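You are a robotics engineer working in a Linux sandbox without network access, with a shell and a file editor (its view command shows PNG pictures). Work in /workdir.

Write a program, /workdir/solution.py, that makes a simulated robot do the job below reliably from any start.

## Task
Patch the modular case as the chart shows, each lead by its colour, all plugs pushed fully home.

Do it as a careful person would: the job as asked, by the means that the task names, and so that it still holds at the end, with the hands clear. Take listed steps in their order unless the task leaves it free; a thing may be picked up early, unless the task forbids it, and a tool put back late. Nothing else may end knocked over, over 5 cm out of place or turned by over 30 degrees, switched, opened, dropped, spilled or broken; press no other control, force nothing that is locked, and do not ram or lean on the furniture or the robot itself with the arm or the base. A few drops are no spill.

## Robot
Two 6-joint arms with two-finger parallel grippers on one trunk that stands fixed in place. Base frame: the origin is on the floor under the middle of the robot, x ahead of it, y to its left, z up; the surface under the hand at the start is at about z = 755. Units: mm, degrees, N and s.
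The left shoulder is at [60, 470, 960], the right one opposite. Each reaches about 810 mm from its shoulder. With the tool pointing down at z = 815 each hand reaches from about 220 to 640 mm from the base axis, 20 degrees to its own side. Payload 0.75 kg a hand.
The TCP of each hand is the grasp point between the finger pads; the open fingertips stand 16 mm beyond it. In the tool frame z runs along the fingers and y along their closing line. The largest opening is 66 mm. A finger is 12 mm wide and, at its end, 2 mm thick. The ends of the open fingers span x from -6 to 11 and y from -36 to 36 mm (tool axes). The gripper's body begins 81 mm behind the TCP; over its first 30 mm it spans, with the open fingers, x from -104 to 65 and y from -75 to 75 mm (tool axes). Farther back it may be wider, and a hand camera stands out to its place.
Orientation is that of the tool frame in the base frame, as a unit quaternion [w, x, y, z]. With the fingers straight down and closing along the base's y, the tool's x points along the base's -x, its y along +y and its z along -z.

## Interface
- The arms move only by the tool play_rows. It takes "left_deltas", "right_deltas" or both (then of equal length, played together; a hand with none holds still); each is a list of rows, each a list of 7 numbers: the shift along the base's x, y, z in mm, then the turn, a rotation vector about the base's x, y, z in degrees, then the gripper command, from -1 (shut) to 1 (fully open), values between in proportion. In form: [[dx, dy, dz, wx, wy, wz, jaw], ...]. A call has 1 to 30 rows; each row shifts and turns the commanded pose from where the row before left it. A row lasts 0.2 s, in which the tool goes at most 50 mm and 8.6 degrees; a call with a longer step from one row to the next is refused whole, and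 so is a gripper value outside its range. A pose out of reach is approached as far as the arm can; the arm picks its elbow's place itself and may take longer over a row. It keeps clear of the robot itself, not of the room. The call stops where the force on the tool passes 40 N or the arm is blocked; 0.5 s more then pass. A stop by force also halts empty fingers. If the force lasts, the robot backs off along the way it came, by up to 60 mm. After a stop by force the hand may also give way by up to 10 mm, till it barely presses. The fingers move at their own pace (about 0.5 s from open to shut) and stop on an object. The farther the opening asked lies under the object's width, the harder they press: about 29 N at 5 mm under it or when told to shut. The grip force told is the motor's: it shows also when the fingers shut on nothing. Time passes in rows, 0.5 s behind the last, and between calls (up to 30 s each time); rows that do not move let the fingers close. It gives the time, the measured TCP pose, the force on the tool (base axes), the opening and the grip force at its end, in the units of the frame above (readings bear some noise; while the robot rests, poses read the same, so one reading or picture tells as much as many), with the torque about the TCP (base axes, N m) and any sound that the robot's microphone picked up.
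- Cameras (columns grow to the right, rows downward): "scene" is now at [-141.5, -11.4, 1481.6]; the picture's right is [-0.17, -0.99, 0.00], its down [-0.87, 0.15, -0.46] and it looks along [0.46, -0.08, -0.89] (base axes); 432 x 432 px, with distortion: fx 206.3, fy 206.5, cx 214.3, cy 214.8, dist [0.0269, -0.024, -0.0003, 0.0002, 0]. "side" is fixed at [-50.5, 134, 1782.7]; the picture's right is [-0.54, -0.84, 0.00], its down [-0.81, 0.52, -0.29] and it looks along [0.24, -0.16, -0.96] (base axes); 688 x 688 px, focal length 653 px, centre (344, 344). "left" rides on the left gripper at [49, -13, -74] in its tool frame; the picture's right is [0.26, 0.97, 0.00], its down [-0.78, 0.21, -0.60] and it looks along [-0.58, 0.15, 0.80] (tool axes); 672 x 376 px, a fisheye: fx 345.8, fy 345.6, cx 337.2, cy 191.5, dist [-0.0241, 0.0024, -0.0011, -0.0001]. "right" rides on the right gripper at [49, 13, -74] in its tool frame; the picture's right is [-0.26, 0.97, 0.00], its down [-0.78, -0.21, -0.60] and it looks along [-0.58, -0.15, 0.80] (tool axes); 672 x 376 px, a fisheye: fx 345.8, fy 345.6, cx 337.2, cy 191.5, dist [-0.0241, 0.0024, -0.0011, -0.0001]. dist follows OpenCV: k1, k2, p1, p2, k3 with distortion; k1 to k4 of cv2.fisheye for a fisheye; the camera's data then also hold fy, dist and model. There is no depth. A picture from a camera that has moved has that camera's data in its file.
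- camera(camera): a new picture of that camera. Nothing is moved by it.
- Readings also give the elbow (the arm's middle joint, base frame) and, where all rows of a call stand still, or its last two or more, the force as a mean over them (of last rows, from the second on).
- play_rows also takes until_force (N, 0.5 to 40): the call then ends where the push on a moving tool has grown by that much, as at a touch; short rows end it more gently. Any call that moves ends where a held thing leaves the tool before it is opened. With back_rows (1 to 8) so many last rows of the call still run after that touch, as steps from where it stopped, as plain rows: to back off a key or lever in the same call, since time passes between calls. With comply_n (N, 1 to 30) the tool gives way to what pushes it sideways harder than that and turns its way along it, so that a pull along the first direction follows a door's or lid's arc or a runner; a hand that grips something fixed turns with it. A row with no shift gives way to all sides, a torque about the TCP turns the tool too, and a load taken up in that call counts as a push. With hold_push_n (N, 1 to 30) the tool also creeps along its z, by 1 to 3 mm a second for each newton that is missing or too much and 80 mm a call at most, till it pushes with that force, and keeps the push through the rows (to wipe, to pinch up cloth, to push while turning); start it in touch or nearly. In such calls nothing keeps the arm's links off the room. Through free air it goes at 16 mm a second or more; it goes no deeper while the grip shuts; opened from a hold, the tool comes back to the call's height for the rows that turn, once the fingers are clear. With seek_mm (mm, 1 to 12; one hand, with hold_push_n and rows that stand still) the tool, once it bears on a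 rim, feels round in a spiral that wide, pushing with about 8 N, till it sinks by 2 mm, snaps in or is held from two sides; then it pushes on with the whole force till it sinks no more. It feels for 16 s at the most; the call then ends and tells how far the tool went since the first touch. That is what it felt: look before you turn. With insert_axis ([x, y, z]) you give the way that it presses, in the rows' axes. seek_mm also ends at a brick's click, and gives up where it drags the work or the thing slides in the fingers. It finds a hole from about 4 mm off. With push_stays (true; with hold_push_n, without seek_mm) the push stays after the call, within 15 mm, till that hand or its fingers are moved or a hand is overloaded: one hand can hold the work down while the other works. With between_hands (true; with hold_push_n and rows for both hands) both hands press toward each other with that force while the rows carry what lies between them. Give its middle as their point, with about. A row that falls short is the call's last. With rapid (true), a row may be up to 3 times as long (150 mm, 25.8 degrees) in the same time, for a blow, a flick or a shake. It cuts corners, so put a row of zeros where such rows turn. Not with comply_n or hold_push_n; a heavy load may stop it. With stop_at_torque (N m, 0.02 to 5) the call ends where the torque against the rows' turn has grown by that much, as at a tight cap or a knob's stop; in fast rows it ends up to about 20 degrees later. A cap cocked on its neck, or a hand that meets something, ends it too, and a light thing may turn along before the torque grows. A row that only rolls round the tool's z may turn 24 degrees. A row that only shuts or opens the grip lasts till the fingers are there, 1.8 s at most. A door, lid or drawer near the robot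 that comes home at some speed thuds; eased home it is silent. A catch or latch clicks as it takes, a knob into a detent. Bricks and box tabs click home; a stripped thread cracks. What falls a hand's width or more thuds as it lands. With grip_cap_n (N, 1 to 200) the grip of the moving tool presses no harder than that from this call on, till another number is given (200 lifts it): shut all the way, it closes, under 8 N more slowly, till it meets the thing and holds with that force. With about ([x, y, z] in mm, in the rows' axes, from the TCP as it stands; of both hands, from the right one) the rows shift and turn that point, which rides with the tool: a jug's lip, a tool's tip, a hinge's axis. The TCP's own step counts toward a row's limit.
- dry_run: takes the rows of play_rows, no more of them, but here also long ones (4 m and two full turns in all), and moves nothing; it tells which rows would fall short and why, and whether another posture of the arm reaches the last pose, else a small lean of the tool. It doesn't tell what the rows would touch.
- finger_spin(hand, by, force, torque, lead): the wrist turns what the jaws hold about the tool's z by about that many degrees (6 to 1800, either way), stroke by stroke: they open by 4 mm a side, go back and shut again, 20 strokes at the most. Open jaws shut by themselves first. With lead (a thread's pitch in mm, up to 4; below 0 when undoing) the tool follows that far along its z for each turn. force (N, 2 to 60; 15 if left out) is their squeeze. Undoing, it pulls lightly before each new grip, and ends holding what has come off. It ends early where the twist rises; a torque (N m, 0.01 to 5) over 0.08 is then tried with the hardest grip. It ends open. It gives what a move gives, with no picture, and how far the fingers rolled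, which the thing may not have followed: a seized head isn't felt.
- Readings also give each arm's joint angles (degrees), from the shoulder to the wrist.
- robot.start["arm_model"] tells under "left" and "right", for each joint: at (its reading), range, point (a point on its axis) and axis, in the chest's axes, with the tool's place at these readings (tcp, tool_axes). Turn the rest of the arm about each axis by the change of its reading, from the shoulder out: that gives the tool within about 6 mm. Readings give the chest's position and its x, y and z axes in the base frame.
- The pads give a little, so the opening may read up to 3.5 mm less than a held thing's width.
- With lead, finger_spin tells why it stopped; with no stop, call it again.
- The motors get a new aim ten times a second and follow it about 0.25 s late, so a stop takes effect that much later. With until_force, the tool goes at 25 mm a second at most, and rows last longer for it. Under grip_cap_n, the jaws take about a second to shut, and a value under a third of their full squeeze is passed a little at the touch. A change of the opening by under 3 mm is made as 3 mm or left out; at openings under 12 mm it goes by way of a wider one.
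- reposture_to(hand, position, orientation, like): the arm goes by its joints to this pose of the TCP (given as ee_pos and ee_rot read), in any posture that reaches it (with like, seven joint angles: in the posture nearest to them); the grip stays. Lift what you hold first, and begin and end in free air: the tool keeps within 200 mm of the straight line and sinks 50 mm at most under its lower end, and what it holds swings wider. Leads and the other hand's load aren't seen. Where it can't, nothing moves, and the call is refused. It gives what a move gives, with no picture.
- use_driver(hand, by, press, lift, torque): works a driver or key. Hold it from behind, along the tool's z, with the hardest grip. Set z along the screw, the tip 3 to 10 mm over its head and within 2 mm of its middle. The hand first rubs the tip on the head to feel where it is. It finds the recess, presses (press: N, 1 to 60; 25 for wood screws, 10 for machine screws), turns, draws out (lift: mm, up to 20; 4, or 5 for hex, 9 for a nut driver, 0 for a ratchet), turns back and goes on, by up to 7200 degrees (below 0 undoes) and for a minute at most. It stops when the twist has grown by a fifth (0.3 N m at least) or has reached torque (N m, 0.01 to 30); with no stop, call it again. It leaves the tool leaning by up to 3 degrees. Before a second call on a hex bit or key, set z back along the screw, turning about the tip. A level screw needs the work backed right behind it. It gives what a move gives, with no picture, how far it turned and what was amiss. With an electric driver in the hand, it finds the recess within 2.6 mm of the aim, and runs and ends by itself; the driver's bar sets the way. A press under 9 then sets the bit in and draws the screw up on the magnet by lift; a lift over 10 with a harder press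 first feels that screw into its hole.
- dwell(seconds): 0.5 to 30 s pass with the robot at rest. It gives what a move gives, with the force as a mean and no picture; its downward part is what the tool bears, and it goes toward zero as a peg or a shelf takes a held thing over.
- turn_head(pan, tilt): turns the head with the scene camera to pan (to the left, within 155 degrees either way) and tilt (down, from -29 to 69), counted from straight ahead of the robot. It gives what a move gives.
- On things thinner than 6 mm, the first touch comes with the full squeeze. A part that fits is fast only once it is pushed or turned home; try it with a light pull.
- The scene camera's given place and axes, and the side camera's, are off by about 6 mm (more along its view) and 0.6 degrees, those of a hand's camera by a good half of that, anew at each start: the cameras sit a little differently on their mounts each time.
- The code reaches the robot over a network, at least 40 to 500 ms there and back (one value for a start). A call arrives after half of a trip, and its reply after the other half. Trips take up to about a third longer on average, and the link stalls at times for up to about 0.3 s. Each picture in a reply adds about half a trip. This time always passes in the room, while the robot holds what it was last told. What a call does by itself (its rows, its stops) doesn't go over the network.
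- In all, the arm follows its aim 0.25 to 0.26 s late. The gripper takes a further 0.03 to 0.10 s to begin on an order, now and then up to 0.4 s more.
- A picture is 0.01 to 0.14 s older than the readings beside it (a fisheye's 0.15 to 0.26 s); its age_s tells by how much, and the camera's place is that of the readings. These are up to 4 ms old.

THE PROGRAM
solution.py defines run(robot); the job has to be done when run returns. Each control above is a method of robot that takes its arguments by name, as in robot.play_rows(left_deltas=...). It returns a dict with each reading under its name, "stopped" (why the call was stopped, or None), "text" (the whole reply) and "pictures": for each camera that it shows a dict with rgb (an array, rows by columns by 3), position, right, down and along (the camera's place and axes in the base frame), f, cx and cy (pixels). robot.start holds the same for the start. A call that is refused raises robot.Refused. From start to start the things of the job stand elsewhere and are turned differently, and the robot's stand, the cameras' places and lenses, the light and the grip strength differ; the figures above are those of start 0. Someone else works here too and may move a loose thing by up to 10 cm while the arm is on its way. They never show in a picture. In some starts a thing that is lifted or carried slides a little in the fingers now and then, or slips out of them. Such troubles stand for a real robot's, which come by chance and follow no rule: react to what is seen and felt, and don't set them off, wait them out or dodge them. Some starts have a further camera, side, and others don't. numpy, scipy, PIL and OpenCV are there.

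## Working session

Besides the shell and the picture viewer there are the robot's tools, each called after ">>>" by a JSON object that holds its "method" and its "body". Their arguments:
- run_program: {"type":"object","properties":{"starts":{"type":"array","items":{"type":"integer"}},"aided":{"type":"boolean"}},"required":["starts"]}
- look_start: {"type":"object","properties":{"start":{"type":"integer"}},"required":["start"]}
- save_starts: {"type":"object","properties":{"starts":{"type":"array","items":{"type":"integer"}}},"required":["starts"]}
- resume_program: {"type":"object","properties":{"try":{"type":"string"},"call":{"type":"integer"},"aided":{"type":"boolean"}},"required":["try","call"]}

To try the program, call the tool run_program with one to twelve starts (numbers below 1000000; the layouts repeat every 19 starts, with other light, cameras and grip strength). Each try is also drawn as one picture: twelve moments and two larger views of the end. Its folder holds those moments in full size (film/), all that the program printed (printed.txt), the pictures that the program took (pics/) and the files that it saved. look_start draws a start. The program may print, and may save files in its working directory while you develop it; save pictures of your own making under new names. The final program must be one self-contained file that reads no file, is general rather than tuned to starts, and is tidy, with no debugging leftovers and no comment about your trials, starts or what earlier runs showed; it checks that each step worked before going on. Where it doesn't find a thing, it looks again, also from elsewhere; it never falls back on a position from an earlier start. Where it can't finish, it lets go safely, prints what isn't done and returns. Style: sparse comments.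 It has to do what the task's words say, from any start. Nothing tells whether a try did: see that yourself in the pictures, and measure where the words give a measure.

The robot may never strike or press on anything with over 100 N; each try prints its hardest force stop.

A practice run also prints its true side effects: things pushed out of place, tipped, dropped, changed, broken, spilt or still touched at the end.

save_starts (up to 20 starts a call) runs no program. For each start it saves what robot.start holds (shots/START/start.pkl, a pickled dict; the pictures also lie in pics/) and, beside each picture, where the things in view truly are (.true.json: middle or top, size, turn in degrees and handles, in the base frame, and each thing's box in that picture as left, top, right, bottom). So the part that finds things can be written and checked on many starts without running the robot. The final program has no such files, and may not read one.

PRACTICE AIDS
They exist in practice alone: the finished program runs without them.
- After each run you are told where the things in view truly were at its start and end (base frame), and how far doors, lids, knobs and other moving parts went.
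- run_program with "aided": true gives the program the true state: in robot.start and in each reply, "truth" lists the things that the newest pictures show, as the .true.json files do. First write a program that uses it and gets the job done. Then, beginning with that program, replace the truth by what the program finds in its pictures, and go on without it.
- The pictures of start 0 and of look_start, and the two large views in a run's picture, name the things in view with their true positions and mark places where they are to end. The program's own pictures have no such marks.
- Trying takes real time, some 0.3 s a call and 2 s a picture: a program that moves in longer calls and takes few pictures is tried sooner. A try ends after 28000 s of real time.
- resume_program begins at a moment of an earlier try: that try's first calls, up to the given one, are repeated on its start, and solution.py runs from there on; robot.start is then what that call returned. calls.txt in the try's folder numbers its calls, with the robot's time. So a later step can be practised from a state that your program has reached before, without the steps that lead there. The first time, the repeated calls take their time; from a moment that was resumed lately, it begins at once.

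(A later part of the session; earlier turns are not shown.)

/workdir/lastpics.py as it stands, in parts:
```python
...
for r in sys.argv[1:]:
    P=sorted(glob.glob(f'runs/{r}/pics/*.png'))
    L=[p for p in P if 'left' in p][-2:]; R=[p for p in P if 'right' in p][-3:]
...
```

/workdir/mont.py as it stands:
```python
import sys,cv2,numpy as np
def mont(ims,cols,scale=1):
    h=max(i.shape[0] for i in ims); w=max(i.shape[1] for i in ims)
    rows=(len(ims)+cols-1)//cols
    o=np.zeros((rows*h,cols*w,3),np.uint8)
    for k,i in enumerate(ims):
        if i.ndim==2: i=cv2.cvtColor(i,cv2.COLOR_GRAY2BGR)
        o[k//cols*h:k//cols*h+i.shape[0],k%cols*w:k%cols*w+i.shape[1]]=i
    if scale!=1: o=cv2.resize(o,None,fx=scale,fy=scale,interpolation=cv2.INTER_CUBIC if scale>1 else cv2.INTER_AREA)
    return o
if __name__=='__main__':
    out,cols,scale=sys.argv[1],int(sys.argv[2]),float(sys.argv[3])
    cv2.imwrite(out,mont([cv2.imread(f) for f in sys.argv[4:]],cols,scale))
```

```bash
cd /workdir && cat src/d_plug.py; grep -n "#" solution.py | cut -c1-170; python3 -m pyflakes solution.py 2>&1 | head
```

```text
# Tints of the lead colours against the panel's mean, as (hue in degrees, strength).
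PALETTE = {"red": (26, 0.85), "orange": (66, 0.6), "yellow": (90, 0.75), "green": (158, 0.42),
           "blue": (-119, 0.62), "purple": (-40, 0.5), "white": (-100, 0.06)}
BODY_RADIUS, BODY_END, PIN_RADIUS, PIN_END = 7.0, 15.0, 3.0, 45.0
FOUND = 0.43
SHADE = 0.25  # how far a hand's shadow can shift a tint
FINGER = np.array([[x * w, y, z] for x in (-1, 1) for w, y, z in ((4.5, 0, 17), (4.5, 2, 17), (28, 9, -54), (28, 34, -54))])


def hue(colour):
    return np.array([np.cos(np.radians(PALETTE[colour][0])), np.sin(np.radians(PALETTE[colour][0]))])


def colour_gap(tint, colour):
    strength = PALETTE[colour][1]
    return norm(tint - hue(colour) * np.clip(tint @ hue(colour), 0.7 * strength, 2.5 * strength))


def colour_named(tint):
    return min(PALETTE, key=lambda colour: colour_gap(tint, colour))


def finger_mask(view, sides=(-1, 1)):
    mask = np.zeros(view.rgb.shape[:2], np.uint8)
    for side in sides:
        corners = (FINGER + [0, view.width / 2, 0]) * [1, side, 1]
        edges = np.linspace(corners[:, None], corners[None], 8).reshape(-1, 3)
        cv2.fillConvexPoly(mask, cv2.convexHull(np.int32(view.project(edges, view.arm.mount))), 1)
    return cv2.dilate(mask, np.ones((5, 5), np.uint8))


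def features(view):
    """Per pixel: log brightness, two tints, and whether the fingers leave it free."""
    rgb = cv2.GaussianBlur(view.rgb.astype(np.float32), (0, 0), 0.7)
    free = 1 - finger_mask(view)
    free[[0, -1]] = free[:, [0, -1]] = 0
    return np.dstack([0.7 * np.log(rgb.mean(2) + 20), tints(rgb) - view.arm.cast, free]).astype(np.float32)


class Sight:
    """A view prepared for fitting plugs: its edges by direction and, if a colour is given, where that stands out."""

    def __init__(self, view, colour=None, fingers=(-1, 1)):
        rgb = view.rgb.astype(np.float32)
        image = np.dstack([np.log(rgb.mean(2) + 30), 0.8 * tints(rgb)]).astype(np.float32)
        y, x = np.mgrid[-5:6, -5:6]
        maps = []
        for a in np.arange(12) * np.pi / 12:
            across, along = x * np.cos(a) + y * np.sin(a), y * np.cos(a) - x * np.sin(a)
            kernel = across * np.exp(-(across / 0.9) ** 2 / 2 - (along / 2.2) ** 2 / 2)
            maps.append(np.linalg.norm(cv2.filter2D(image, -1, kernel / (kernel * across).sum()), axis=2))
        maps = np.minimum(maps / (2 * cv2.GaussianBlur(np.max(maps, 0), (0, 0), 2.5) + 0.016), 1)
        self.free = 1 - finger_mask(view, fingers)
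        self.free[[0, -1]] = self.free[:, [0, -1]] = 0
        self.sharp = np.concatenate(np.where(self.free, maps, 0.27) * 255).astype(np.uint8)
        self.wide = cv2.blur(cv2.dilate(self.sharp, np.ones((3, 3), np.uint8)), (3, 3))
        self.view, self.colour = view, colour
        if colour:
            direction = [1, 0, 0] if colour == "white" else [0, *hue(colour)]
            self.response = np.dstack([features(view)[..., :3] @ direction, self.free]).astype(np.float32)

    def score(self, outline, centres, axes, tolerance=0.0):
        """How well each of these plugs' outlines agrees with the picture, allowing for so many mm."""
        view, (points, tangents, weights), height = self.view, outline, len(self.free)
        centre, axis = centres.mean(0, keepdims=True), unit(axes.mean(0, keepdims=True))
        mean = view.project(placed(points, view.eye, centre, axis))[0]
        normals = unit(view.project(placed(points + 0.1 * tangents, view.eye, centre, axis))[0] - mean) @ [[0, 1], [-1, 0]]
        normals *= np.sign((normals * (mean - view.project(centre))).sum(1, keepdims=True))
        pixels = view.project(placed(points, view.eye, centres, axes))
        layer = np.round(np.arctan2(normals[:, 1], normals[:, 0]) * 12 / np.pi) % 12
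        stacked = np.stack([pixels[..., 0], np.clip(pixels[..., 1], 0, height - 1) + layer * height], -1)
        score = view.sample(stacked, self.sharp if tolerance < 0.5 else self.wide) @ weights / 255
        if not self.colour:
            return score
        body = points[:, 0] <= BODY_END
        band_px = max(1.5, min(tolerance, 3.5) * view.f[0] / norm(centre - view.eye))
        inner, outer = (view.sample((pixels + k * band_px * normals)[:, body], self.response) for k in (-1, 1))
        step, seen = inner[..., 0] - outer[..., 0], inner[..., 1] * outer[..., 1]
        return 0.65 * score + 0.35 * (seen * step / (np.abs(step) + 0.1) + (1 - seen) * 0.25).mean(1)

    def rate(self, plug):
        return float(self.score(plug.outline(self.view.eye), plug.centre[None], plug.axis[None])[0])


class Plug:
    """centre: the middle of the coloured body; axis: toward the pin's tip."""

    def __init__(self, centre, axis, score=0.0):
        self.centre, self.axis, self.score = np.array(centre, float), unit(axis), score

    @property
    def tip(self):
        return self.centre + PIN_END * self.axis

    def moved(self, T):
        return Plug(apply(T, self.centre), T[:3, :3] @ self.axis, self.score)

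    def tint(self, view):
        uv = view.project(self.centre + np.arange(-8, 13, 2)[:, None] * self.axis)
        return np.median(tints(view.sample(uv[None])[0].astype(float)), 0) - view.arm.cast

    def outline(self, eye, pin=True):
        """The edges that an eye sees, as points and tangents (along, toward the eye, across) with weights."""
        ahead = (eye - self.centre) @ self.axis
        arcs = [(-25, 2.7, (0, 40), 1), (-14.8, 6.5, (0, 20, 40, 60), 1), (15, 6.8, (7, 22, 37, 51, 66), 1.3)]
        if ahead < -25:
            arcs += [(-15.2, 4.1, (17, 50), 1), (-14.8, 6.5, (110, 130), 1)]
        if ahead > 25:
            arcs += [(15, 3, (25,), 1), (15, 6.8, (110, 130), 1)]
        rows = [(t, r * np.cos(a), r * np.sin(a), 0, -np.sin(a), np.cos(a), weight)
                for t, r, angles, weight in arcs for a in np.radians(angles)]
        rows += [(t, 0, 6.24 + 0.14 * t, 1, 0, 0.14, 0.7) for t in (-24, -22, -20, -18)]
        rows += [(t, 0, 6.9, 1, 0, 0, 0.5) for t in range(-12, 13, 4)]
        rows += [(t, 0, PIN_RADIUS, 1, 0, 0, 0.6) for t in np.linspace(25, 41, 6)]
        middle = PIN_END - PIN_RADIUS
        end = unit([norm(np.cross(eye - self.centre, self.axis)), middle - ahead])
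        rows += [(*([middle, 0] + out * end), across, *(-lean * end), 1, 2) for out, across, lean in ((2.9, 0.7, 0.2), (2.3, 2, 0.7))]
        rows = np.array([row for row in rows if pin or row[0] <= BODY_END])
        rows = np.r_[rows, rows * [1, 1, -1, 1, 1, -1, 1]]
        return rows[:, :3], rows[:, 3:6], rows[:, 6] / rows[:, 6].sum()


def placed(points, eye, centres, axes):
    """An outline's points for each of several plugs."""
    across = unit(np.cross(axes, eye - centres))
    return centres[:, None] + points @ np.stack([axes, np.cross(across, axes), across], 1)


def fit_plug(sights, guess, spread, pin=True, **effort):
    """The plug whose outline fits the sights best; spread: rows of one-sigma changes of centre and axis."""
    spread = np.array(spread, float)
    levers = np.hypot(np.linalg.norm(spread[:, :3], axis=1), 15 * np.linalg.norm(spread[:, 3:], axis=1))
    outlines = [guess.outline(sight.view.eye, pin) for sight in sights]

    def rate(z, tolerance):
        centres, axes = guess.centre + z @ spread[:, :3], unit(guess.axis + z @ spread[:, 3:])
        return np.mean([sight.score(outline, centres, axes, tolerance) for sight, outline in zip(sights, outlines)], 0)

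    score, z = search(rate, levers, **effort)
    return Plug(guess.centre + z @ spread[:, :3], guess.axis + z @ spread[:, 3:], score)


def lying_spread(plug, place, degrees):
    yaw = np.cross(UP, plug.axis) * np.radians(degrees)
    return [[place, 0, 0, 0, 0, 0], [0, place, 0, 0, 0, 0], [0, 0, 0.5, 0, 0, 0], [0, 0, 0, *yaw]]


def hanging_spread(plug, eye, across, depth, height, degrees):
    sight, tip = unit(plug.centre - eye), np.radians(degrees)
    side, swing = unit(np.cross(UP, sight)), unit(np.cross(plug.axis, sight))
    return [[*(side * across), 0, 0, 0], [*(sight * depth), 0, 0, 0], [0, 0, height, 0, 0, 0],
            [0, 0, 0, *(swing * tip)], [0, 0, 0, *(np.cross(swing, plug.axis) * tip)]]


def plug_template(yaw, step):
    reach = int(30 / step)
    x, y = np.mgrid[-reach:reach + 1, -reach:reach + 1] * -step
    t, s = x * np.cos(yaw) + y * np.sin(yaw), np.abs(y * np.cos(yaw) - x * np.sin(yaw))
    shape = s < np.interp(t, [-30, -25, -15.1, -15, 15, 15.1], [2, 2.7, 4.3, 7, 7, 0])
    around = (s < 14) & (np.abs(t) < 24) & ~shape
    return (shape / shape.sum() - around / around.sum()).astype(np.float32)


def plug_guesses(sight, frame, reach, yaws, leeway):
    """Places in a frame's xy plane where the picture shows a plug-sized patch of the colour."""
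    extent = (-reach - 25, reach + 25)
    sheet, yaws = Sheet(frame, extent, extent, 1.5), np.radians(yaws)
    response, free = np.moveaxis(sheet.render(sight.view, sight.response)[0], 2, 0).copy()
    maps = np.array([cv2.filter2D(response, -1, plug_template(yaw, sheet.step)) for yaw in yaws])
    for r, c, _ in peaks(maps.max(0) * (free > 0.5), 0.04, 13, 12):
        yaw = yaws[maps[:, round(r), round(c)].argmax()]
        guess = Plug(sheet.world([r, c]), frame[:3, :2] @ [np.cos(yaw), np.sin(yaw)])
        tint = guess.tint(sight.view)
        near = np.abs(apply(inv(frame), guess.centre)).max() < reach
        if near and colour_gap(tint, sight.colour) <= colour_gap(tint, colour_named(tint)) + leeway:
            yield guess


def lying_plugs(view, colour, level, centre, reach, leeway=0.0):
    """Plugs of a colour that lie on a level surface near a place, best first."""
    sight, plugs = Sight(view, colour), []
    frame = pose(np.eye(3), [*centre[:2], level + BODY_RADIUS])
    for guess in plug_guesses(sight, frame, reach, range(0, 360, 12), leeway):
        ways = [Plug(guess.centre, way * guess.axis) for way in (1, -1)]
        plugs.append(best_of(fit_plug([sight], p, lying_spread(p, 2.5, 7), first=800, size=100, seeds=2, rounds=7) for p in ways))
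    plugs = sorted((p for p in plugs if p.score > FOUND), key=lambda p: -p.score)
    return [p for i, p in enumerate(plugs) if all(norm(p.centre - other.centre) > 12 for other in plugs[:i])]


def hanging_plug(view, colour, centre, reach):
    """The plug at the end of a hanging lead: plumb, or held aslant by a kink in the cord."""
    sight, toward = Sight(view, colour), unit((view.eye - centre) * [1, 1, 0])
    frame = pose(np.array([UP, np.cross(toward, UP), toward]).T, centre)

    def likeliest(most, pitches, *spread):
        flat = itertools.islice(plug_guesses(sight, frame, reach, range(180 - most, 181 + most, 8), SHADE), 12 // len(pitches))
        guesses = [Plug(guess.centre, guess.axis + pitch * toward) for guess in flat for pitch in pitches]
        plugs = [fit_plug([sight], p, hanging_spread(p, view.eye, *spread), first=4000, size=170, seeds=3) for p in guesses]
        return best_of(plug for plug in plugs if angle(plug.axis, -UP) < most)

    plumb, aslant = likeliest(16, [0], 2, 15, 3, 5), likeliest(64, [-0.7, 0, 0.7], 3, 18, 4, 14)
    return aslant if aslant.score > plumb.score + 0.04 else plumb


def standing_plug(view, colour, jack, depth):
    """The plug in a jack, looked for with its tip about so deep under the panel."""
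    sight = Sight(view, None if colour == "white" else colour)
    guess, tip = Plug(jack + UP * (PIN_END - depth), -UP), np.radians(1.5)
    spread = [[0, 0, 6, 0, 0, 0], [0.6, 0, 0, 0, 0, 0], [0, 0.6, 0, 0, 0, 0], [-20 * tip, 0, 0, tip, 0, 0], [0, -20 * tip, 0, 0, tip, 0]]
    return fit_plug([sight], guess, spread, pin=False, first=2000, size=150, seeds=3)


def best_of(plugs):
    return max(plugs, key=lambda p: p.score, default=Plug(np.zeros(3), -UP))


def held_guess(slant, x=1.0, z=13.0):
    return Plug([x, 0, z], [np.sin(np.radians(slant)), 0, np.cos(np.radians(slant))])


def slant_of(plug):
    """The angle of a held plug from the fingers' direction, toward the camera."""
    return float(np.degrees(np.arctan2(plug.axis[0], plug.axis[2])))


def held_sight(view):
    """What a hand's camera sees between its fingers, in tool axes."""
    own = copy.copy(view)
    own.T = view.arm.mount
    return Sight(own, fingers=(-view.arm.sign,))


def held_plug(sights, guess, place=5.0, degrees=10.0):
    """The plug between the fingers, in tool axes."""
    guess = Plug(guess.centre * [1, 0, 1], guess.axis * [1, 0, 1])
    pitch = np.cross([0, 1, 0], guess.axis) * np.radians(degrees)
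    spread = [[place, 0, 0, 0, 0, 0], [0, 0, place, 0, 0, 0], [0, 0.5, 0, 0, 0, 0], [0, 0, 0, *pitch], [0, 0, 0, 0, 0.015, 0]]
    return fit_plug(sights, guess, spread, first=10000, size=200, seeds=4, rounds=10)
189:# The case's frame: origin mid-panel between the jack rows, x to the back, y to the left.
378:STICTION = np.array([0.15, 1.05, 0.32, 0.12, 0.18, 0.15])  # degrees
379:STIFFNESS = np.array([27.0, 46.0, 69.0, 12.0, 33.0, 6.0])  # N mm / square degree
656:# Tints of the lead colours against the panel's mean, as (hue in degrees, strength).
661:SHADE = 0.25  # how far a hand's shadow can shift a tint
896:# The chart's frame: origin amid its two rows of dots, x up the sheet, y to the left, z toward the reader.
1030:SLANTS = (25.0, 33.0, 41.0)  # of a plug in the fingers; the more, the farther the arm reaches with it
1033:PLUMB = 9.0  # a hanging plug that leans less than this is taken as upright
1036:ON_SHOULDER = held_guess(SLANTS[0], 9.8, 31.1)  # a plug with the fingertips on the top of its body
1039:# Looks at the panel, as the left arm takes them: azimuth, tilt, offset from the middle, height.
1090:    # Getting to know the place
1204:    # Picking a plug up
1365:    # Taking the hanging end
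1423:        # A hand that comes aslant keeps the cord on the holder's side of it.
1468:            # Turning upright at once would hook the cord over the hand's body.
1474:    # Plugging in
1598:    # Plugs that stand in jacks
1704:    # One lead
python3.13: No module named pyflakes
```

>>> {"method": "run_program", "body": {"starts": [2098,2100,2101,2104,2091,2093]}}

```text
start 2098: the program ran to its end; ended at 1132 s after 945 calls; force stops 1, the hardest at 40 N; side effects: none; picture: runs/033_start2098/film.png
truly, at the start (base frame, mm): red modular lead middle [237.0, 187.0, 758.0]; red modular plug middle [216.0, 81.0, 762.0], turned 52.0 degrees; red modular plug middle [252.0, 80.0, 762.0], turned 170.0 degrees; white modular lead middle [213.0, -485.0, 758.0]; white modular plug middle [204.0, -377.0, 762.0], turned 151.0 degrees; white modular plug middle [240.0, -380.0, 762.0], turned 22.0 degrees; green modular lead middle [294.0, 225.0, 758.0]; green modular plug middle [295.0, 117.0, 762.0], turned 22.0 degrees; green modular plug middle [330.0, 123.0, 762.0], turned 176.0 degrees; blue modular lead middle [311.0, -498.0, 758.0]; blue modular plug middle [286.0, -393.0, 762.0], turned 165.0 degrees; blue modular plug middle [322.0, -391.0, 762.0], turned 24.0 degrees; orange modular lead middle [384.0, 215.0, 758.0]; orange modular plug middle [366.0, 109.0, 762.0], turned 12.0 degrees; orange modular plug middle [402.0, 108.0, 762.0], turned 173.0 degrees; purple modular lead middle [384.0, -517.0, 758.0]
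truly, at the end (base frame, mm): red modular lead middle [302.0, -54.0, 910.0]; red modular plug middle [279.0, -90.0, 812.0], turned -82.0 degrees; red modular plug middle [279.0, -10.0, 812.0], turned 122.0 degrees; white modular lead middle [285.0, -85.0, 900.0]; white modular plug middle [237.0, -90.0, 812.0], turned -155.0 degrees; white modular plug middle [279.0, -130.0, 812.0], turned 61.0 degrees; green modular lead middle [247.0, -119.0, 846.0]; green modular plug middle [279.0, -210.0, 813.0], turned -24.0 degrees; green modular plug middle [237.0, -10.0, 812.0], turned 136.0 degrees; blue modular lead middle [293.0, -224.0, 892.0]; blue modular plug middle [279.0, -290.0, 812.0], turned 77.0 degrees; blue modular plug middle [237.0, -210.0, 812.0], turned -18.0 degrees; orange modular lead middle [234.0, -217.0, 907.0]; orange modular plug middle [237.0, -290.0, 812.0], turned -70.0 degrees; orange modular plug middle [237.0, -130.0, 815.0], turned 79.0 degrees; purple modular lead middle [282.0, -140.0, 879.0]
white lead: the pin did not go into its jack
Patched and seen to be home: green, purple, white, orange, blue, red.

start 2100: the program ran to its end; ended at 1081 s after 859 calls; force stops 0; side effects: none; picture: runs/033_start2100/film.png
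truly, at the start (base frame, mm): red modular lead middle [452.0, 293.0, 758.0]; red modular plug middle [412.0, 193.0, 762.0], turned 32.0 degrees; red modular plug middle [447.0, 185.0, 762.0], turned 160.0 degrees; white modular lead middle [434.0, -397.0, 758.0]; white modular plug middle [410.0, -292.0, 762.0], turned 127.0 degrees; white modular plug middle [446.0, -291.0, 762.0], turned 8.0 degrees; green modular lead middle [508.0, 315.0, 758.0]; green modular plug middle [488.0, 209.0, 762.0], turned 11.0 degrees; green modular plug middle [524.0, 208.0, 762.0], turned 165.0 degrees; blue modular lead middle [505.0, -437.0, 758.0]; blue modular plug middle [487.0, -335.0, 762.0], turned 7.0 degrees; blue modular plug middle [524.0, -327.0, 762.0], turned 161.0 degrees; orange modular lead middle [584.0, 315.0, 758.0]; orange modular plug middle [566.0, 209.0, 762.0], turned 12.0 degrees; orange modular plug middle [602.0, 208.0, 762.0], turned 173.0 degrees; purple modular lead middle [584.0, -417.0, 758.0]
truly, at the end (base frame, mm): red modular lead middle [513.0, 31.0, 874.0]; red modular plug middle [458.0, 80.0, 813.0], turned 146.0 degrees; red modular plug middle [462.0, 0.0, 813.0], turned -179.0 degrees; white modular lead middle [483.0, 11.0, 878.0]; white modular plug middle [421.0, -2.0, 813.0], turned -114.0 degrees; white modular plug middle [465.0, -40.0, 812.0], turned 49.0 degrees; green modular lead middle [474.0, -14.0, 876.0]; green modular plug middle [416.0, 78.0, 813.0], turned 131.0 degrees; green modular plug middle [469.0, -119.0, 813.0], turned -157.0 degrees; blue modular lead middle [496.0, -134.0, 872.0]; blue modular plug middle [473.0, -199.0, 812.0], turned 53.0 degrees; blue modular plug middle [427.0, -122.0, 813.0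], turned -20.0 degrees; orange modular lead middle [444.0, -121.0, 901.0]; orange modular plug middle [431.0, -202.0, 812.0], turned -40.0 degrees; orange modular plug middle [423.0, -42.0, 813.0], turned 168.0 degrees; purple modular lead middle [475.0, -52.0, 881.0]
Patched and seen to be home: green, purple, white, orange, blue, red.

start 2101: the program ran to its end; ended at 324 s after 201 calls; force stops 0; side effects: none; picture: runs/033_start2101/film.png
truly, at the start (base frame, mm): red modular lead middle [440.0, 296.0, 758.0]; red modular plug middle [416.0, 191.0, 762.0], turned 48.0 degrees; red modular plug middle [452.0, 189.0, 762.0], turned 168.0 degrees; white modular lead middle [453.0, -389.0, 758.0]; white modular plug middle [414.0, -286.0, 762.0], turned 169.0 degrees; white modular plug middle [451.0, -284.0, 762.0], turned 25.0 degrees; green modular lead middle [518.0, 336.0, 758.0]; green modular plug middle [488.0, 233.0, 762.0], turned 6.0 degrees; green modular plug middle [523.0, 228.0, 762.0], turned 159.0 degrees; blue modular lead middle [516.0, -400.0, 758.0]; blue modular plug middle [492.0, -298.0, 762.0], turned 167.0 degrees; blue modular plug middle [528.0, -290.0, 762.0], turned 17.0 degrees; orange modular lead middle [584.0, 315.0, 758.0]; orange modular plug middle [566.0, 209.0, 762.0], turned 10.0 degrees; orange modular plug middle [602.0, 208.0, 762.0], turned 174.0 degrees; purple modular lead middle [584.0, -418.0, 758.0]
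truly, at the end (base frame, mm): red modular lead middle [440.0, 296.0, 758.0]; red modular plug middle [416.0, 191.0, 762.0], turned 48.0 degrees; red modular plug middle [452.0, 189.0, 762.0], turned 168.0 degrees; white modular lead middle [453.0, -389.0, 758.0]; white modular plug middle [414.0, -286.0, 762.0], turned 169.0 degrees; white modular plug middle [451.0, -284.0, 762.0], turned 25.0 degrees; green modular lead middle [518.0, 336.0, 758.0]; green modular plug middle [488.0, 233.0, 762.0], turned 6.0 degrees; green modular plug middle [523.0, 228.0, 762.0], turned 159.0 degrees; blue modular lead middle [516.0, -400.0, 758.0]; blue modular plug middle [492.0, -298.0, 762.0], turned 167.0 degrees; blue modular plug middle [528.0, -290.0, 762.0], turned 17.0 degrees; orange modular lead middle [584.0, 315.0, 758.0]; orange modular plug middle [566.0, 209.0, 762.0], turned 10.0 degrees; orange modular plug middle [602.0, 208.0, 762.0], turned 174.0 degrees; purple modular lead middle [584.0, -418.0, 758.0]
prepare: the panel was not seen well enough
prepare: the panel was not seen well enough
prepare: the panel was not seen well enough
Not done: the case or its chart could not be made out; nothing is patched.

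start 2104: the program ran to its end; ended at 1085 s after 880 calls; force stops 0; side effects: none; picture: runs/033_start2104/film.png
truly, at the start (base frame, mm): red modular lead middle [225.0, 274.0, 758.0]; red modular plug middle [211.0, 168.0, 762.0], turned 55.0 degrees; red modular plug middle [247.0, 169.0, 762.0], turned 173.0 degrees; white modular lead middle [227.0, -450.0, 758.0]; white modular plug middle [201.0, -346.0, 762.0], turned 161.0 degrees; white modular plug middle [236.0, -343.0, 762.0], turned 32.0 degrees; green modular lead middle [322.0, 244.0, 758.0]; green modular plug middle [285.0, 143.0, 762.0], turned 3.0 degrees; green modular plug middle [320.0, 136.0, 762.0], turned 155.0 degrees; blue modular lead middle [307.0, -448.0, 758.0]; blue modular plug middle [281.0, -344.0, 762.0], turned 167.0 degrees; blue modular plug middle [317.0, -341.0, 762.0], turned 27.0 degrees; orange modular lead middle [384.0, 265.0, 758.0]; orange modular plug middle [366.0, 159.0, 762.0], turned 13.0 degrees; orange modular plug middle [402.0, 158.0, 762.0], turned 172.0 degrees; purple modular lead middle [384.0, -467.0, 758.0]
truly, at the end (base frame, mm): red modular lead middle [306.0, -7.0, 906.0]; red modular plug middle [279.0, -40.0, 812.0], turned -64.0 degrees; red modular plug middle [279.0, 40.0, 813.0], turned 140.0 degrees; white modular lead middle [282.0, -38.0, 903.0]; white modular plug middle [237.0, -40.0, 812.0], turned -115.0 degrees; white modular plug middle [279.0, -80.0, 813.0], turned 58.0 degrees; green modular lead middle [260.0, -60.0, 874.0]; green modular plug middle [237.0, 40.0, 812.0], turned 90.0 degrees; green modular plug middle [279.0, -160.0, 813.0], turned 173.0 degrees; blue modular lead middle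 [293.0, -174.0, 893.0]; blue modular plug middle [279.0, -240.0, 813.0], turned 71.0 degrees; blue modular plug middle [237.0, -160.0, 812.0], turned -28.0 degrees; orange modular lead middle [261.0, -161.0, 897.0]; orange modular plug middle [237.0, -240.0, 813.0], turned -85.0 degrees; orange modular plug middle [237.0, -80.0, 812.0], turned 177.0 degrees; purple modular lead middle [282.0, -92.0, 885.0]
Patched and seen to be home: green, purple, white, orange, blue, red.

start 2091: the program ran to its end; ended at 1608 s after 1218 calls; force stops 1, the hardest at 40 N; side effects: none; picture: runs/033_start2091/film.png
truly, at the start (base frame, mm): red modular lead middle [310.0, 256.0, 758.0]; red modular plug middle [300.0, 149.0, 762.0], turned 144.0 degrees; red modular plug middle [336.0, 152.0, 762.0], turned 176.0 degrees; white modular lead middle [287.0, -462.0, 758.0]; white modular plug middle [312.0, -357.0, 762.0], turned -22.0 degrees; white modular plug middle [345.0, -372.0, 762.0], turned -21.0 degrees; green modular lead middle [391.0, 290.0, 758.0]; green modular plug middle [378.0, 182.0, 762.0], turned 15.0 degrees; green modular plug middle [414.0, 184.0, 762.0], turned 169.0 degrees; blue modular lead middle [409.0, -438.0, 758.0]; blue modular plug middle [389.0, -332.0, 762.0], turned 163.0 degrees; blue modular plug middle [425.0, -332.0, 762.0], turned 23.0 degrees; orange modular lead middle [484.0, 265.0, 758.0]; orange modular plug middle [466.0, 159.0, 762.0], turned 12.0 degrees; orange modular plug middle [502.0, 158.0, 762.0], turned 173.0 degrees; purple modular lead middle [484.0, -467.0, 758.0]
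truly, at the end (base frame, mm): red modular lead middle [423.0, 3.0, 870.0]; red modular plug middle [370.0, 53.0, 812.0], turned 131.0 degrees; red modular plug middle [370.0, -27.0, 812.0], turned -175.0 degrees; white modular lead middle [298.0, -68.0, 863.0]; white modular plug middle [328.0, -27.0, 812.0], turned 84.0 degrees; white modular plug middle [370.0, -67.0, 812.0], turned -175.0 degrees; green modular lead middle [327.0, -48.0, 856.0]; green modular plug middle [370.0, -147.0, 813.0], turned -64.0 degrees; green modular plug middle [328.0, 53.0, 813.0], turned 148.0 degrees; blue modular lead middle [394.0, -160.0, 869.0]; blue modular plug middle [369.0, -227.0, 813.0], turned 64.0 degrees; blue modular plug middle [328.0, -147.0, 813.0], turned -30.0 degrees; orange modular lead middle [366.0, -152.0, 884.0]; orange modular plug middle [328.0, -67.0, 812.0], turned 131.0 degrees; orange modular plug middle [327.0, -227.0, 812.0], turned 175.0 degrees; purple modular lead middle [352.0, -90.0, 847.0]
white lead: the fingers missed the plug
white lead: the robot stopped in row 15 (left hand): the force on the tool passed its limit at 40 N (the readings are from after the stop)
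white lead: the robot stopped in row 5 (right hand): the held thing left the tool
white lead: the hanging plug was not seen at rest where the hand can take it
white lead: the hanging plug was not seen at rest where the hand can take it
white lead: the hanging plug was not seen at rest where the hand can take it
white lead: the hanging plug was not seen at rest where the hand can take it
white lead: the hanging plug was not seen at rest where the hand can take it
Patched and seen to be home: green, purple, white, orange, blue, red.

start 2093: the program ran to its end; ended at 1930 s after 1184 calls; force stops 1, the hardest at 40 N; side effects: none; picture: runs/033_start2093/film.png
truly, at the start (base frame, mm): red modular lead middle [330.0, 329.0, 758.0]; red modular plug middle [314.0, 222.0, 762.0], turned 54.0 degrees; red modular plug middle [350.0, 223.0, 762.0], turned 173.0 degrees; white modular lead middle [318.0, -441.0, 758.0]; white modular plug middle [317.0, -334.0, 762.0], turned 147.0 degrees; white modular plug middle [352.0, -339.0, 762.0], turned 18.0 degrees; green modular lead middle [422.0, 334.0, 758.0]; green modular plug middle [395.0, 229.0, 762.0], turned 8.0 degrees; green modular plug middle [431.0, 226.0, 762.0], turned 161.0 degrees; blue modular lead middle [401.0, -437.0, 758.0]; blue modular plug middle [390.0, -330.0, 762.0], turned 159.0 degrees; blue modular plug middle [426.0, -333.0, 762.0], turned 19.0 degrees; orange modular lead middle [484.0, 315.0, 758.0]; orange modular plug middle [466.0, 209.0, 762.0], turned 12.0 degrees; orange modular plug middle [502.0, 208.0, 762.0], turned 173.0 degrees; purple modular lead middle [484.0, -417.0, 758.0]
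truly, at the end (base frame, mm): red modular lead middle [432.0, 41.0, 873.0]; red modular plug middle [379.0, 90.0, 813.0], turned 128.0 degrees; red modular plug middle [379.0, 10.0, 812.0], turned -179.0 degrees; white modular lead middle [378.0, 21.0, 879.0]; white modular plug middle [379.0, -30.0, 813.0], turned -30.0 degrees; white modular plug middle [337.0, 10.0, 812.0], turned 0.0 degrees; green modular lead middle [361.0, -8.0, 888.0]; green modular plug middle [379.0, -110.0, 812.0], turned -75.0 degrees; green modular plug middle [337.0, 90.0, 812.0], turned 169.0 degrees; blue modular lead middle [391.0, -129.0, 896.0]; blue modular plug middle [337.0, -110.0, 813.0], turned -129.0 degrees; blue modular plug middle [379.0, -190.0, 812.0], turned 84.0 degrees; orange modular lead middle [373.0, -115.0, 889.0]; orange modular plug middle [337.0, -30.0, 812.0], turned 170.0 degrees; orange modular plug middle [337.0, -190.0, 812.0], turned -146.0 degrees; purple modular lead middle [370.0, -43.0, 890.0]
white lead: the hanging plug was lost from sight
white lead: the hanging plug was lost from sight
white lead: the hanging plug was lost from sight
white lead: the hanging plug was lost from sight
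white lead: the hanging plug was lost from sight
white lead: a plug sat badly in the fingers
orange lead: the fingers missed the plug
Patched and seen to be home: green, purple, white, orange, blue, red.
```

```bash
cd /workdir; md5sum solution.py; for r in runs/033_*; do echo $r $(ls $r/pics | wc -l); done; ls runs/033_start2101/pics | grep png | tr '\n' ' '; cat runs/033_start2101/pics/$(ls runs/033_start2101/pics | grep json | sed -n 8p) | head -c 1200; cat devlib.py sh.py
```

```text
a7e7f987c2c3f21d3c5102b6c4f65934  solution.py
runs/033_start2091 604
runs/033_start2093 500
runs/033_start2098 354
runs/033_start2100 340
runs/033_start2101 128
runs/033_start2104 344
000_left.png 000_right.png 000_scene.png 000_side.png 003_scene.png 007_right.png 010_right.png 014_right.png 018_right.png 021_right.png 025_right.png 029_right.png 033_right.png 036_right.png 040_right.png 046_left.png 049_left.png 053_left.png 057_left.png 061_left.png 064_left.png 068_left.png 072_left.png 076_left.png 088_scene.png 091_right.png 095_right.png 098_right.png 102_right.png 105_right.png 109_right.png 112_right.png 116_right.png 119_right.png 123_right.png 128_left.png 131_left.png 134_left.png 138_left.png 141_left.png 145_left.png 148_left.png 152_left.png 155_left.png 165_scene.png 168_right.png 171_right.png 175_right.png 178_right.png 181_right.png 184_right.png 188_right.png 191_right.png 195_right.png 198_right.png 203_left.png 206_left.png 209_left.png 212_left.png 216_left.png 219_left.png 222_left.png 225_left.png 229_left.png {"position": [308.6, -109.9, 994.5], "right": [0.2645, 0.9639, 0.0296], "down": [0.6114, -0.1913, 0.7679], "along": [0.7458, -0.185, -0.6399], "f": 345.8, "cx": 337.2, "cy": 191.5, "fy": 345.6, "dist": [-0.0241, 0.0024, -0.0011, -0.0001], "model": "fisheye",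 "age_s": 0.19}import time
def quatR(q): return Rot.from_quat([q[1],q[2],q[3],q[0]]).as_matrix()
def rotv(v): return Rot.from_rotvec(np.radians(v)).as_matrix()
def logR(R): return np.degrees(Rot.from_matrix(R).as_rotvec())
DOWN=np.diag([-1.,1,-1])
def ori(az,tilt,flip=False):
    # tool z leans by tilt from straight down toward azimuth az; unflipped: camera (+x) on the lower/near side
    R=rotv([0,0,az])@rotv([0,-tilt,0])@DOWN
    return R@np.diag([-1.,-1,1]) if flip else R
class Dev:
    def __init__(s,robot):
        s.r=robot; s.last=robot.start; s.n=0
        s.cmd={h:s.pose(h) for h in('left','right')}
        s.jaw={h:(1. if robot.start[h+'_gripper_width']>60 else -1.) for h in s.cmd}; s.log=[]
    def pose(s,h): return np.array(s.last[h+'_ee_pos'],float),quatR(s.last[h+'_ee_rot'])
    def rows(s,h,p,R,jaw,n):
        p0,R0=s.cmd[h]; w=logR(R@R0.T)/n; d=(p-p0)/n
        return [[*map(float,d),*map(float,w),float(jaw)]]*n
    def go(s,goals,step=30,turn=8,hold=0,show=True,**kw):
        n=1
        g={}
        for h,(p,R,*j) in goals.items():
            p=s.cmd[h][0] if p is None else np.array(p,float); R=s.cmd[h][1] if R is None else R
            if j: s.jaw[h]=j[0]
            g[h]=(p,R)
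            n=max(n,int(np.ceil(np.linalg.norm(p-s.cmd[h][0])/step)),int(np.ceil(np.linalg.norm(logR(R@s.cmd[h][1].T))/turn)))
        rows={h:s.rows(h,*g[h],s.jaw[h],n)+[[0,0,0,0,0,0,s.jaw[h]]]*hold for h in g}
        for k in range(0,n+hold,30):
            s.last=s.r.play_rows(**{h+'_deltas':r[k:k+30] for h,r in rows.items()},**kw)
            if s.last['stopped']: break
        for h in g: s.cmd[h]=g[h]
        if show:
            for h in g: s.show(h)
        if s.last['stopped']: print('  STOP',s.last['stopped'])
        return s.last
    def show(s,h):
        p,R=s.pose(h); L=s.last
        print(f"t={L['time']} {h} cmd={s.cmd[h][0].round(1)} err={(p-s.cmd[h][0]).round(1)} rot={logR(R@s.cmd[h][1].T).round(1)} F={L[h+'_ft_force']} w={L[h+'_gripper_width']} g={L[h+'_grasp_force']} q={L[h+'_joint angles']}")
    def snap(s,c,name=None):
        L=s.r.camera(camera=c); p=L['pictures'][c]
        s.log.append((name,c,{k:v for k,v in L.items() if k!='pictures'},{k:v for k,v in s.last.items() if k!='pictures'},p,dict(s.cmd)))
        return Cam(p)
    def dump(s): pickle.dump(s.log,open('log.pkl','wb'))
from tl import *
L=loadlog(sys.argv[1])
idx=eval(sys.argv[2]); cols=int(sys.argv[3]) if len(sys.argv)>3 else 3; sc=float(sys.argv[4]) if len(sys.argv)>4 else 1
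ims=[]
for i in idx:
    if i>=len(L): continue
    e=L[i]; v=viewof(e); im=v.rgb[...,::-1].copy()
    for pts in e.get('draw',[]):
        for p in v.project(pts,e['T0'] if e.get('raw') else None): cv2.circle(im,tuple(int(round(x*16)) for x in p),12,(0,255,0),-1,cv2.LINE_AA,4)
    if 'plug' in e: v.T=e['T0']; drawplug(im,v,Plug(*e['plug']))
    if e['cam'] in('left','right'): im=cv2.rotate(im,cv2.ROTATE_180)
    else: im=cv2.resize(im,(376,376),interpolation=cv2.INTER_AREA) if len(sys.argv)<=5 else im
    cv2.putText(im,f"{i} {e['cam']} {e['name'].split('/')[-1]}",(5,18),0,.6,(0,255,255),2); ims.append(im)
cv2.imwrite('v/a.png',mont(ims,cols,sc)); print(len(L))
```

View /workdir/runs/033_start2101/film.png

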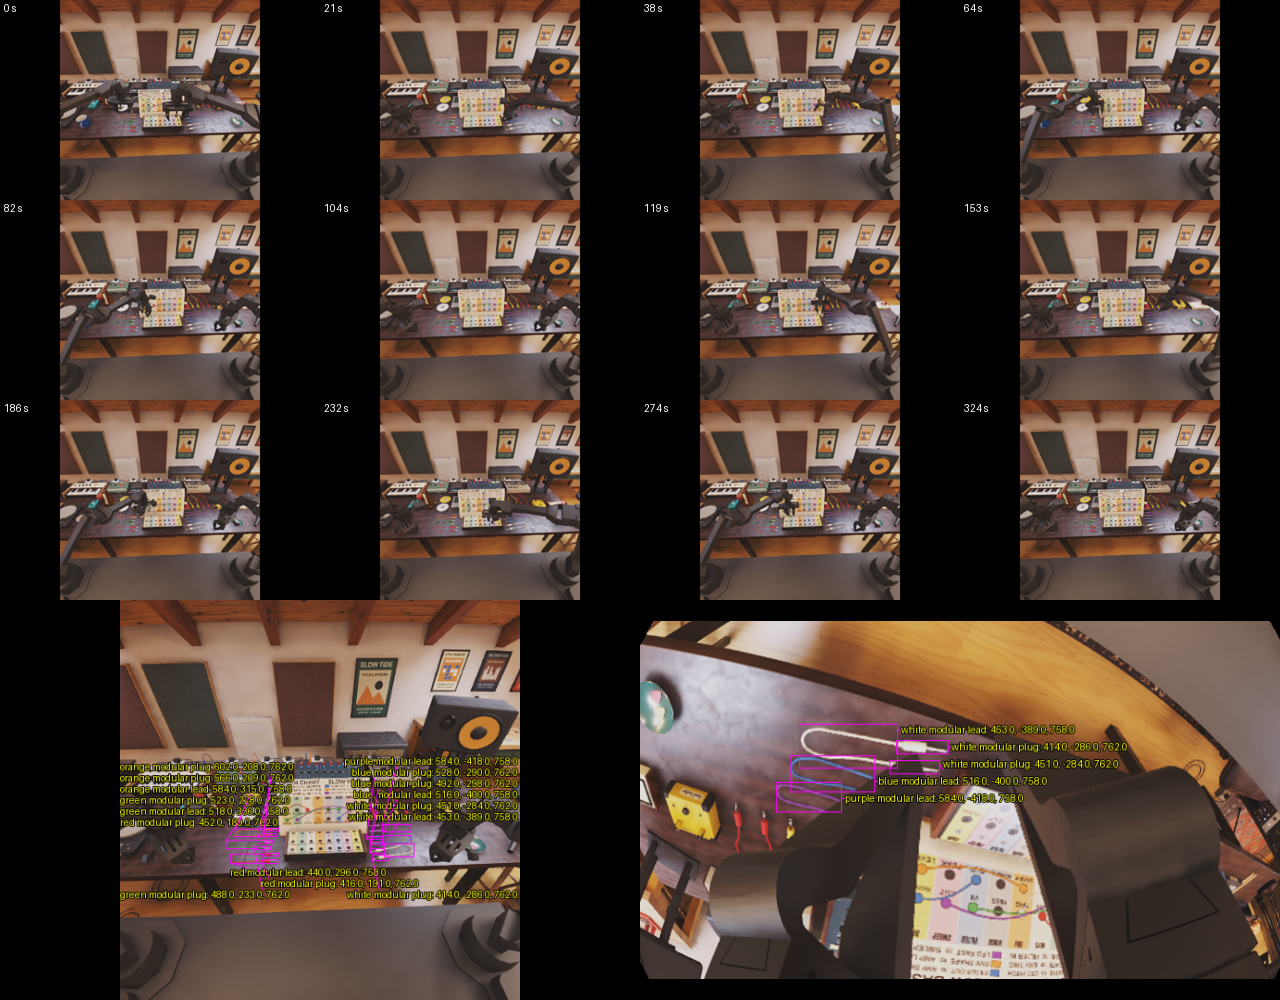

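```bash
cd /workdir && cp solution.py sol_033.py && cat tl.py && cat > rp.py <<'E'
# rp.py RUN "n1 n2 ..." cols scale : raw pictures of a run
import sys,glob,cv2,numpy as np
r=sys.argv[1]; cols=int(sys.argv[3]); sc=float(sys.argv[4]); ims=[]
P=sorted(glob.glob(f'runs/{r}/pics/*.png'),key=lambda p:int(p.split('/')[-1].split('_')[0]))
num=lambda p:int(p.split('/')[-1].split('_')[0])
for t in sys.argv[2].split():
    a,b=(map(int,t.split('-')) if '-' in t else (int(t),int(t)))
    for p in P:
        if a<=num(p)<=b:
            im=cv2.imread(p)
            im=cv2.rotate(im,cv2.ROTATE_180) if im.shape[1]==672 else cv2.copyMakeBorder(cv2.resize(im,(376,376)),0,0,0,296,0)
            cv2.putText(im,p.split('/')[-1][:-4],(5,26),0,.9,(0,255,255),2); ims.append(cv2.resize(im,None,fx=sc,fy=sc,interpolation=cv2.INTER_AREA))
while len(ims)%cols: ims.append(ims[0]*0)
cv2.imwrite('v/a.png',np.vstack([np.hstack(ims[i:i+cols]) for i in range(0,len(ims),cols)])); print(len(ims))
E
python3 rp.py 033_start2101 "46-76 7 10 14" 3 0.62
```

```text
import glob,pickle,json,time,sys,os
for f in sorted(glob.glob('/workdir/src/[a-y]_*.py')): exec(compile(open(f).read(),f,'exec'))
from mont import mont
np.set_printoptions(precision=2,suppress=True,linewidth=200)
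def loadv(path):
    p=json.load(open(path[:-4]+'.json')); p['rgb']=cv2.imread(path)[...,::-1].copy(); return View(p)
def save(path,rgb): cv2.imwrite(path,np.ascontiguousarray(rgb[...,::-1]) if rgb.ndim==3 else rgb)
def quatR(q): return Rotation.from_quat([q[1],q[2],q[3],q[0]]).as_matrix()
OFF={0:(0,0),1:(50,-50),2:(50,50),3:(50,0),4:(50,-100),5:(100,50),6:(100,50),7:(0,-150),8:(-50,-100),9:(0,0),10:(150,0),11:(150,0),12:(100,50),13:(50,-50),14:(-50,-50),15:(50,50),16:(0,-50),17:(50,-100),18:(0,0)}
def loadlog(run): return pickle.load(open(f'/workdir/runs/{run}/log.pkl','rb'))
def viewof(e,key='T'):
    sh=dict(e['shot'])
    if 'rgb' not in sh: sh['rgb']=cv2.imdecode(sh['jpg'],1)[...,::-1].copy()
    v=View(sh); v.T=e[key]; return v
class FakeArm: pass
def fullview(L,i,cast=None):
    e=L[i]; v=viewof(e); a=FakeArm(); A=e['arms'][e['cam']]; a.side=e['cam']; a.sign=1 if a.side=='left' else -1
    a.mount=A['mount']; a.cast=A.get('cast') if cast is None else cast; v.arm=a; v.width=A['width']; v.q=A['q']; v.tool=A['T']; return v
def tplugs(truth,name):
    P=[t for t in truth or [] if t['name']==name+' modular plug']; L=[t for t in truth or [] if t['name']==name+' modular lead']; out=[]
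    for t in P:
        c=np.array(t['centre']); d=None
        if L and 'corners' in L[0]:
            rear=min(np.array(L[0]['corners']),key=lambda k:abs(norm(k-c)-33))
            if abs(norm(rear-c)-33)<3: d=unit(c-rear)
        out.append((c,d,t['tilt']))
    return out
def drawplug(im,v,p,col=(0,255,0)):
    pts=placed(p.outline(v.eye)[0],v.eye,p.centre[None],p.axis[None])[0]
    for u in v.project(pts): cv2.circle(im,tuple(int(round(x*16)) for x in u),10,col,-1,cv2.LINE_AA,4)
class _U(pickle.Unpickler):
    def persistent_load(s,n): return None if n=='spy' else globals()[n]
def loadck(path): return _U(open(path,'rb')).load()
12
```

View /workdir/v/a.png

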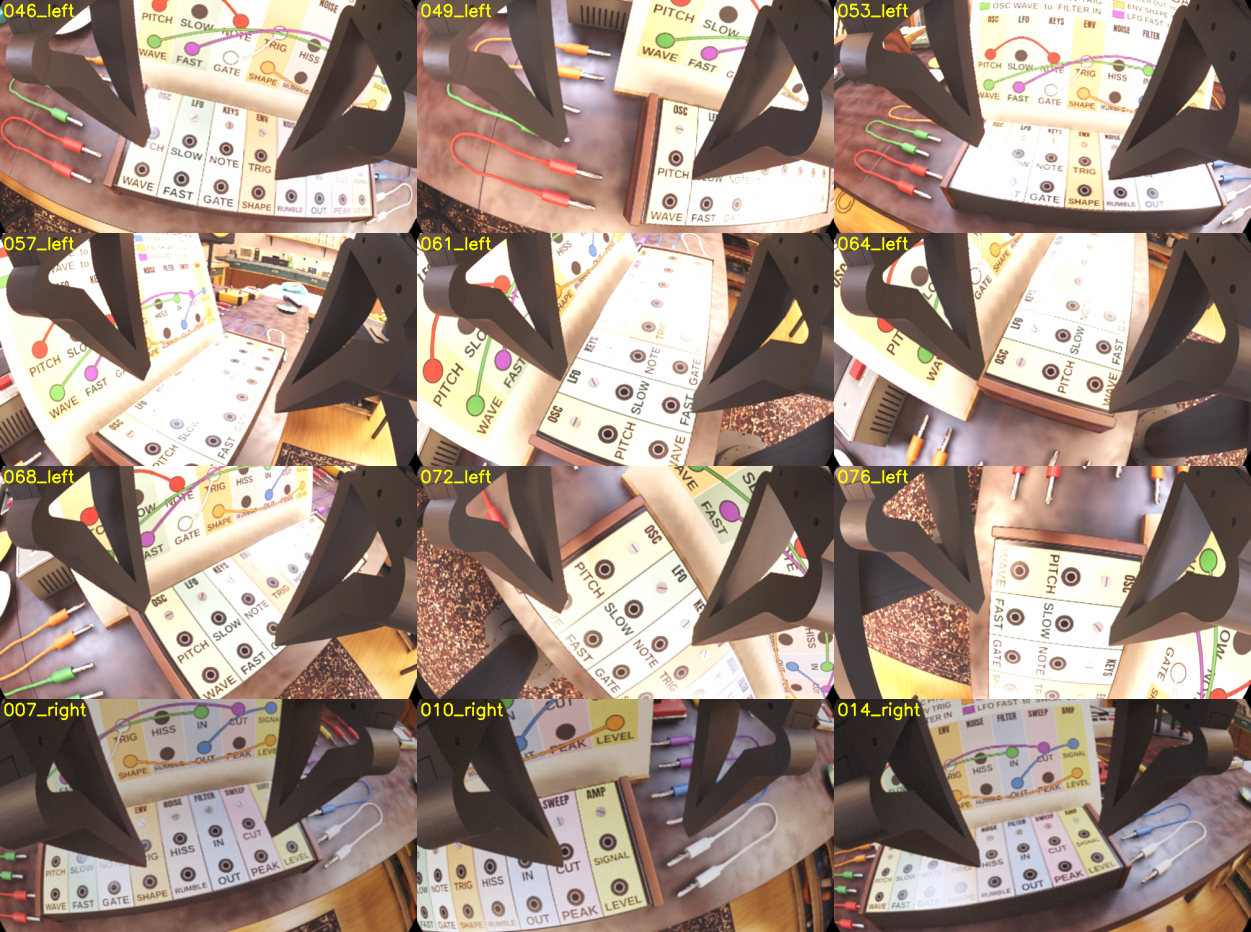

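```bash
cd /workdir && cat > tline.py <<'E'
# tline.py RUN : picture numbers with camera and robot time
import sys,glob
r=sys.argv[1]
C=[l.split() for l in open(f'runs/{r}/calls.txt')]; C=[c for c in C if c[3]=='camera']
P=sorted((int(p.split('/')[-1].split('_')[0]),p.split('_')[-1][0]) for p in glob.glob(f'runs/{r}/pics/*.png')); P=[p for p in P if p[0]]
a,b=(map(float,sys.argv[2:4]) if len(sys.argv)>2 else (0,1e9))
print(len(C),len(P),' '.join(f'{p[0]}{p[1]}@{float(c[1]):.0f}' for c,p in zip(C,P) if a<=float(c[1])<=b))
E
python3 tline.py 033_start2093 380 1250; python3 tline.py 033_start2091 380 700;  python3 tline.py 033_start2098 380 1200
```

```text
246 246 273l@382 276l@386 279l@392 282l@396 287l@405 291r@409 297l@422 299l@425 303l@432 306l@436 311l@445 314r@449 324r@469 332l@488 334l@492 337l@498 340l@502 346l@512 349r@516 354l@523 356l@527 359l@533 363l@537 368l@546 371r@550 377l@560 379l@564 382l@567 384l@571 386l@575 388l@578 390l@582 392l@586 394l@589 396l@593 401l@601 403l@604 405l@608 407l@612 409l@616 411l@620 413l@624 415l@627 418l@631 420l@635 422l@639 424l@643 426l@646 428l@650 430l@654 435l@668 438l@672 445l@690 448r@694 455l@704 457l@708 459l@712 461l@715 463l@719 465l@723 468l@729 471l@733 477l@740 481l@747 482r@748 492r@767 495l@771 502r@785 504r@788 507r@794 510r@798 516r@806 521r@816 522l@817 526r@824 530r@828 533r@832 546r@848 555r@862 572r@884 579l@896 582l@901 585l@905 596l@918 605l@932 619l@952 627l@966 630l@970 638l@981 645l@992 651r@1010 653r@1013 656r@1016 659r@1021 662r@1025 666r@1031 670r@1039 671l@1040 675l@1046 678l@1050 681l@1054 688l@1063 701l@1081 708r@1092 711r@1097 714r@1101 724r@1114 735r@1128 751r@1150 766r@1172 773r@1186 777r@1189 785r@1200 792r@1212 798l@1228 800l@1232 802l@1235 804l@1238 806l@1242 809l@1247
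298 298 334r@387 336r@390 338r@393 340r@395 342r@398 345r@401 347r@403 349r@406 351r@408 353r@411 357r@420 360r@423 362r@425 364r@428 366r@430 368r@433 370r@436 372r@438 374r@441 376r@444 381r@452 383r@455 388r@462 391l@465 398r@478 400r@481 402r@483 404r@486 406r@489 410r@497 412r@500 414r@502 416r@505 418r@507 420r@510 422r@513 424r@515 426r@518 428r@521 433r@530 435r@532 437r@535 439r@538 441r@541 443r@544 445r@547 447r@549 450r@552 452r@555 458r@564 461l@566 467r@579 470r@581 472r@584 474r@586 476r@588 478r@590 480r@593 482r@595 484r@598 486r@600 490r@609 492r@612 495r@615 497r@618 499r@620 501r@622 503r@625 505r@628 507r@630 509r@633 513r@642 515r@645 518r@648 520r@650 525r@658 528l@660 534r@674 536r@676 540r@684 542r@687 544r@690 547r@697
173 173 346l@380 349l@383 352l@386 358l@392 365r@400 368l@402 379l@407 382l@410 385l@414 394l@422 404l@433 412l@446 415l@449 423l@457 432l@467 438r@482 440r@485 443r@487 445r@490 448r@494 451r@497 457r@504 461r@510 462l@511 467r@516 470r@519 473r@522 483r@532 495r@544 513l@554 516l@557 519l@560 527l@568 540l@582 550l@593 558r@605 561r@608 569r@615 575r@624 582l@638 584l@641 586l@644 589l@649 592l@652 596l@656 600l@663 601r@663 614l@669 618l@672 621l@675 629l@682 639l@693 657l@711 663r@720 666r@723 669r@726 678r@735 689r@747 702r@761 709r@773 712r@776 720r@784 727r@793 733l@807 735l@809 737l@812 740l@816 743l@819 749l@825 754l@832 755r@832 758l@838 761l@841 764l@844 774l@854 785r@870 788r@873 792r@876 800r@884 810r@896 824r@912 833r@923 848r@939 855l@950 858l@953 866l@961 872l@969 879r@984 881r@987 883r@990 886r@994 889r@998 893r@1002 897r@1009 898l@1009 908l@1016 911l@1019 914l@1022 923l@1030 932l@1040 948l@1058 955r@1068 958r@1071 961r@1074 972r@1084 983r@1097 988l@1105 991l@1109 996r@1119 999r@1123 1002r@1127
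```

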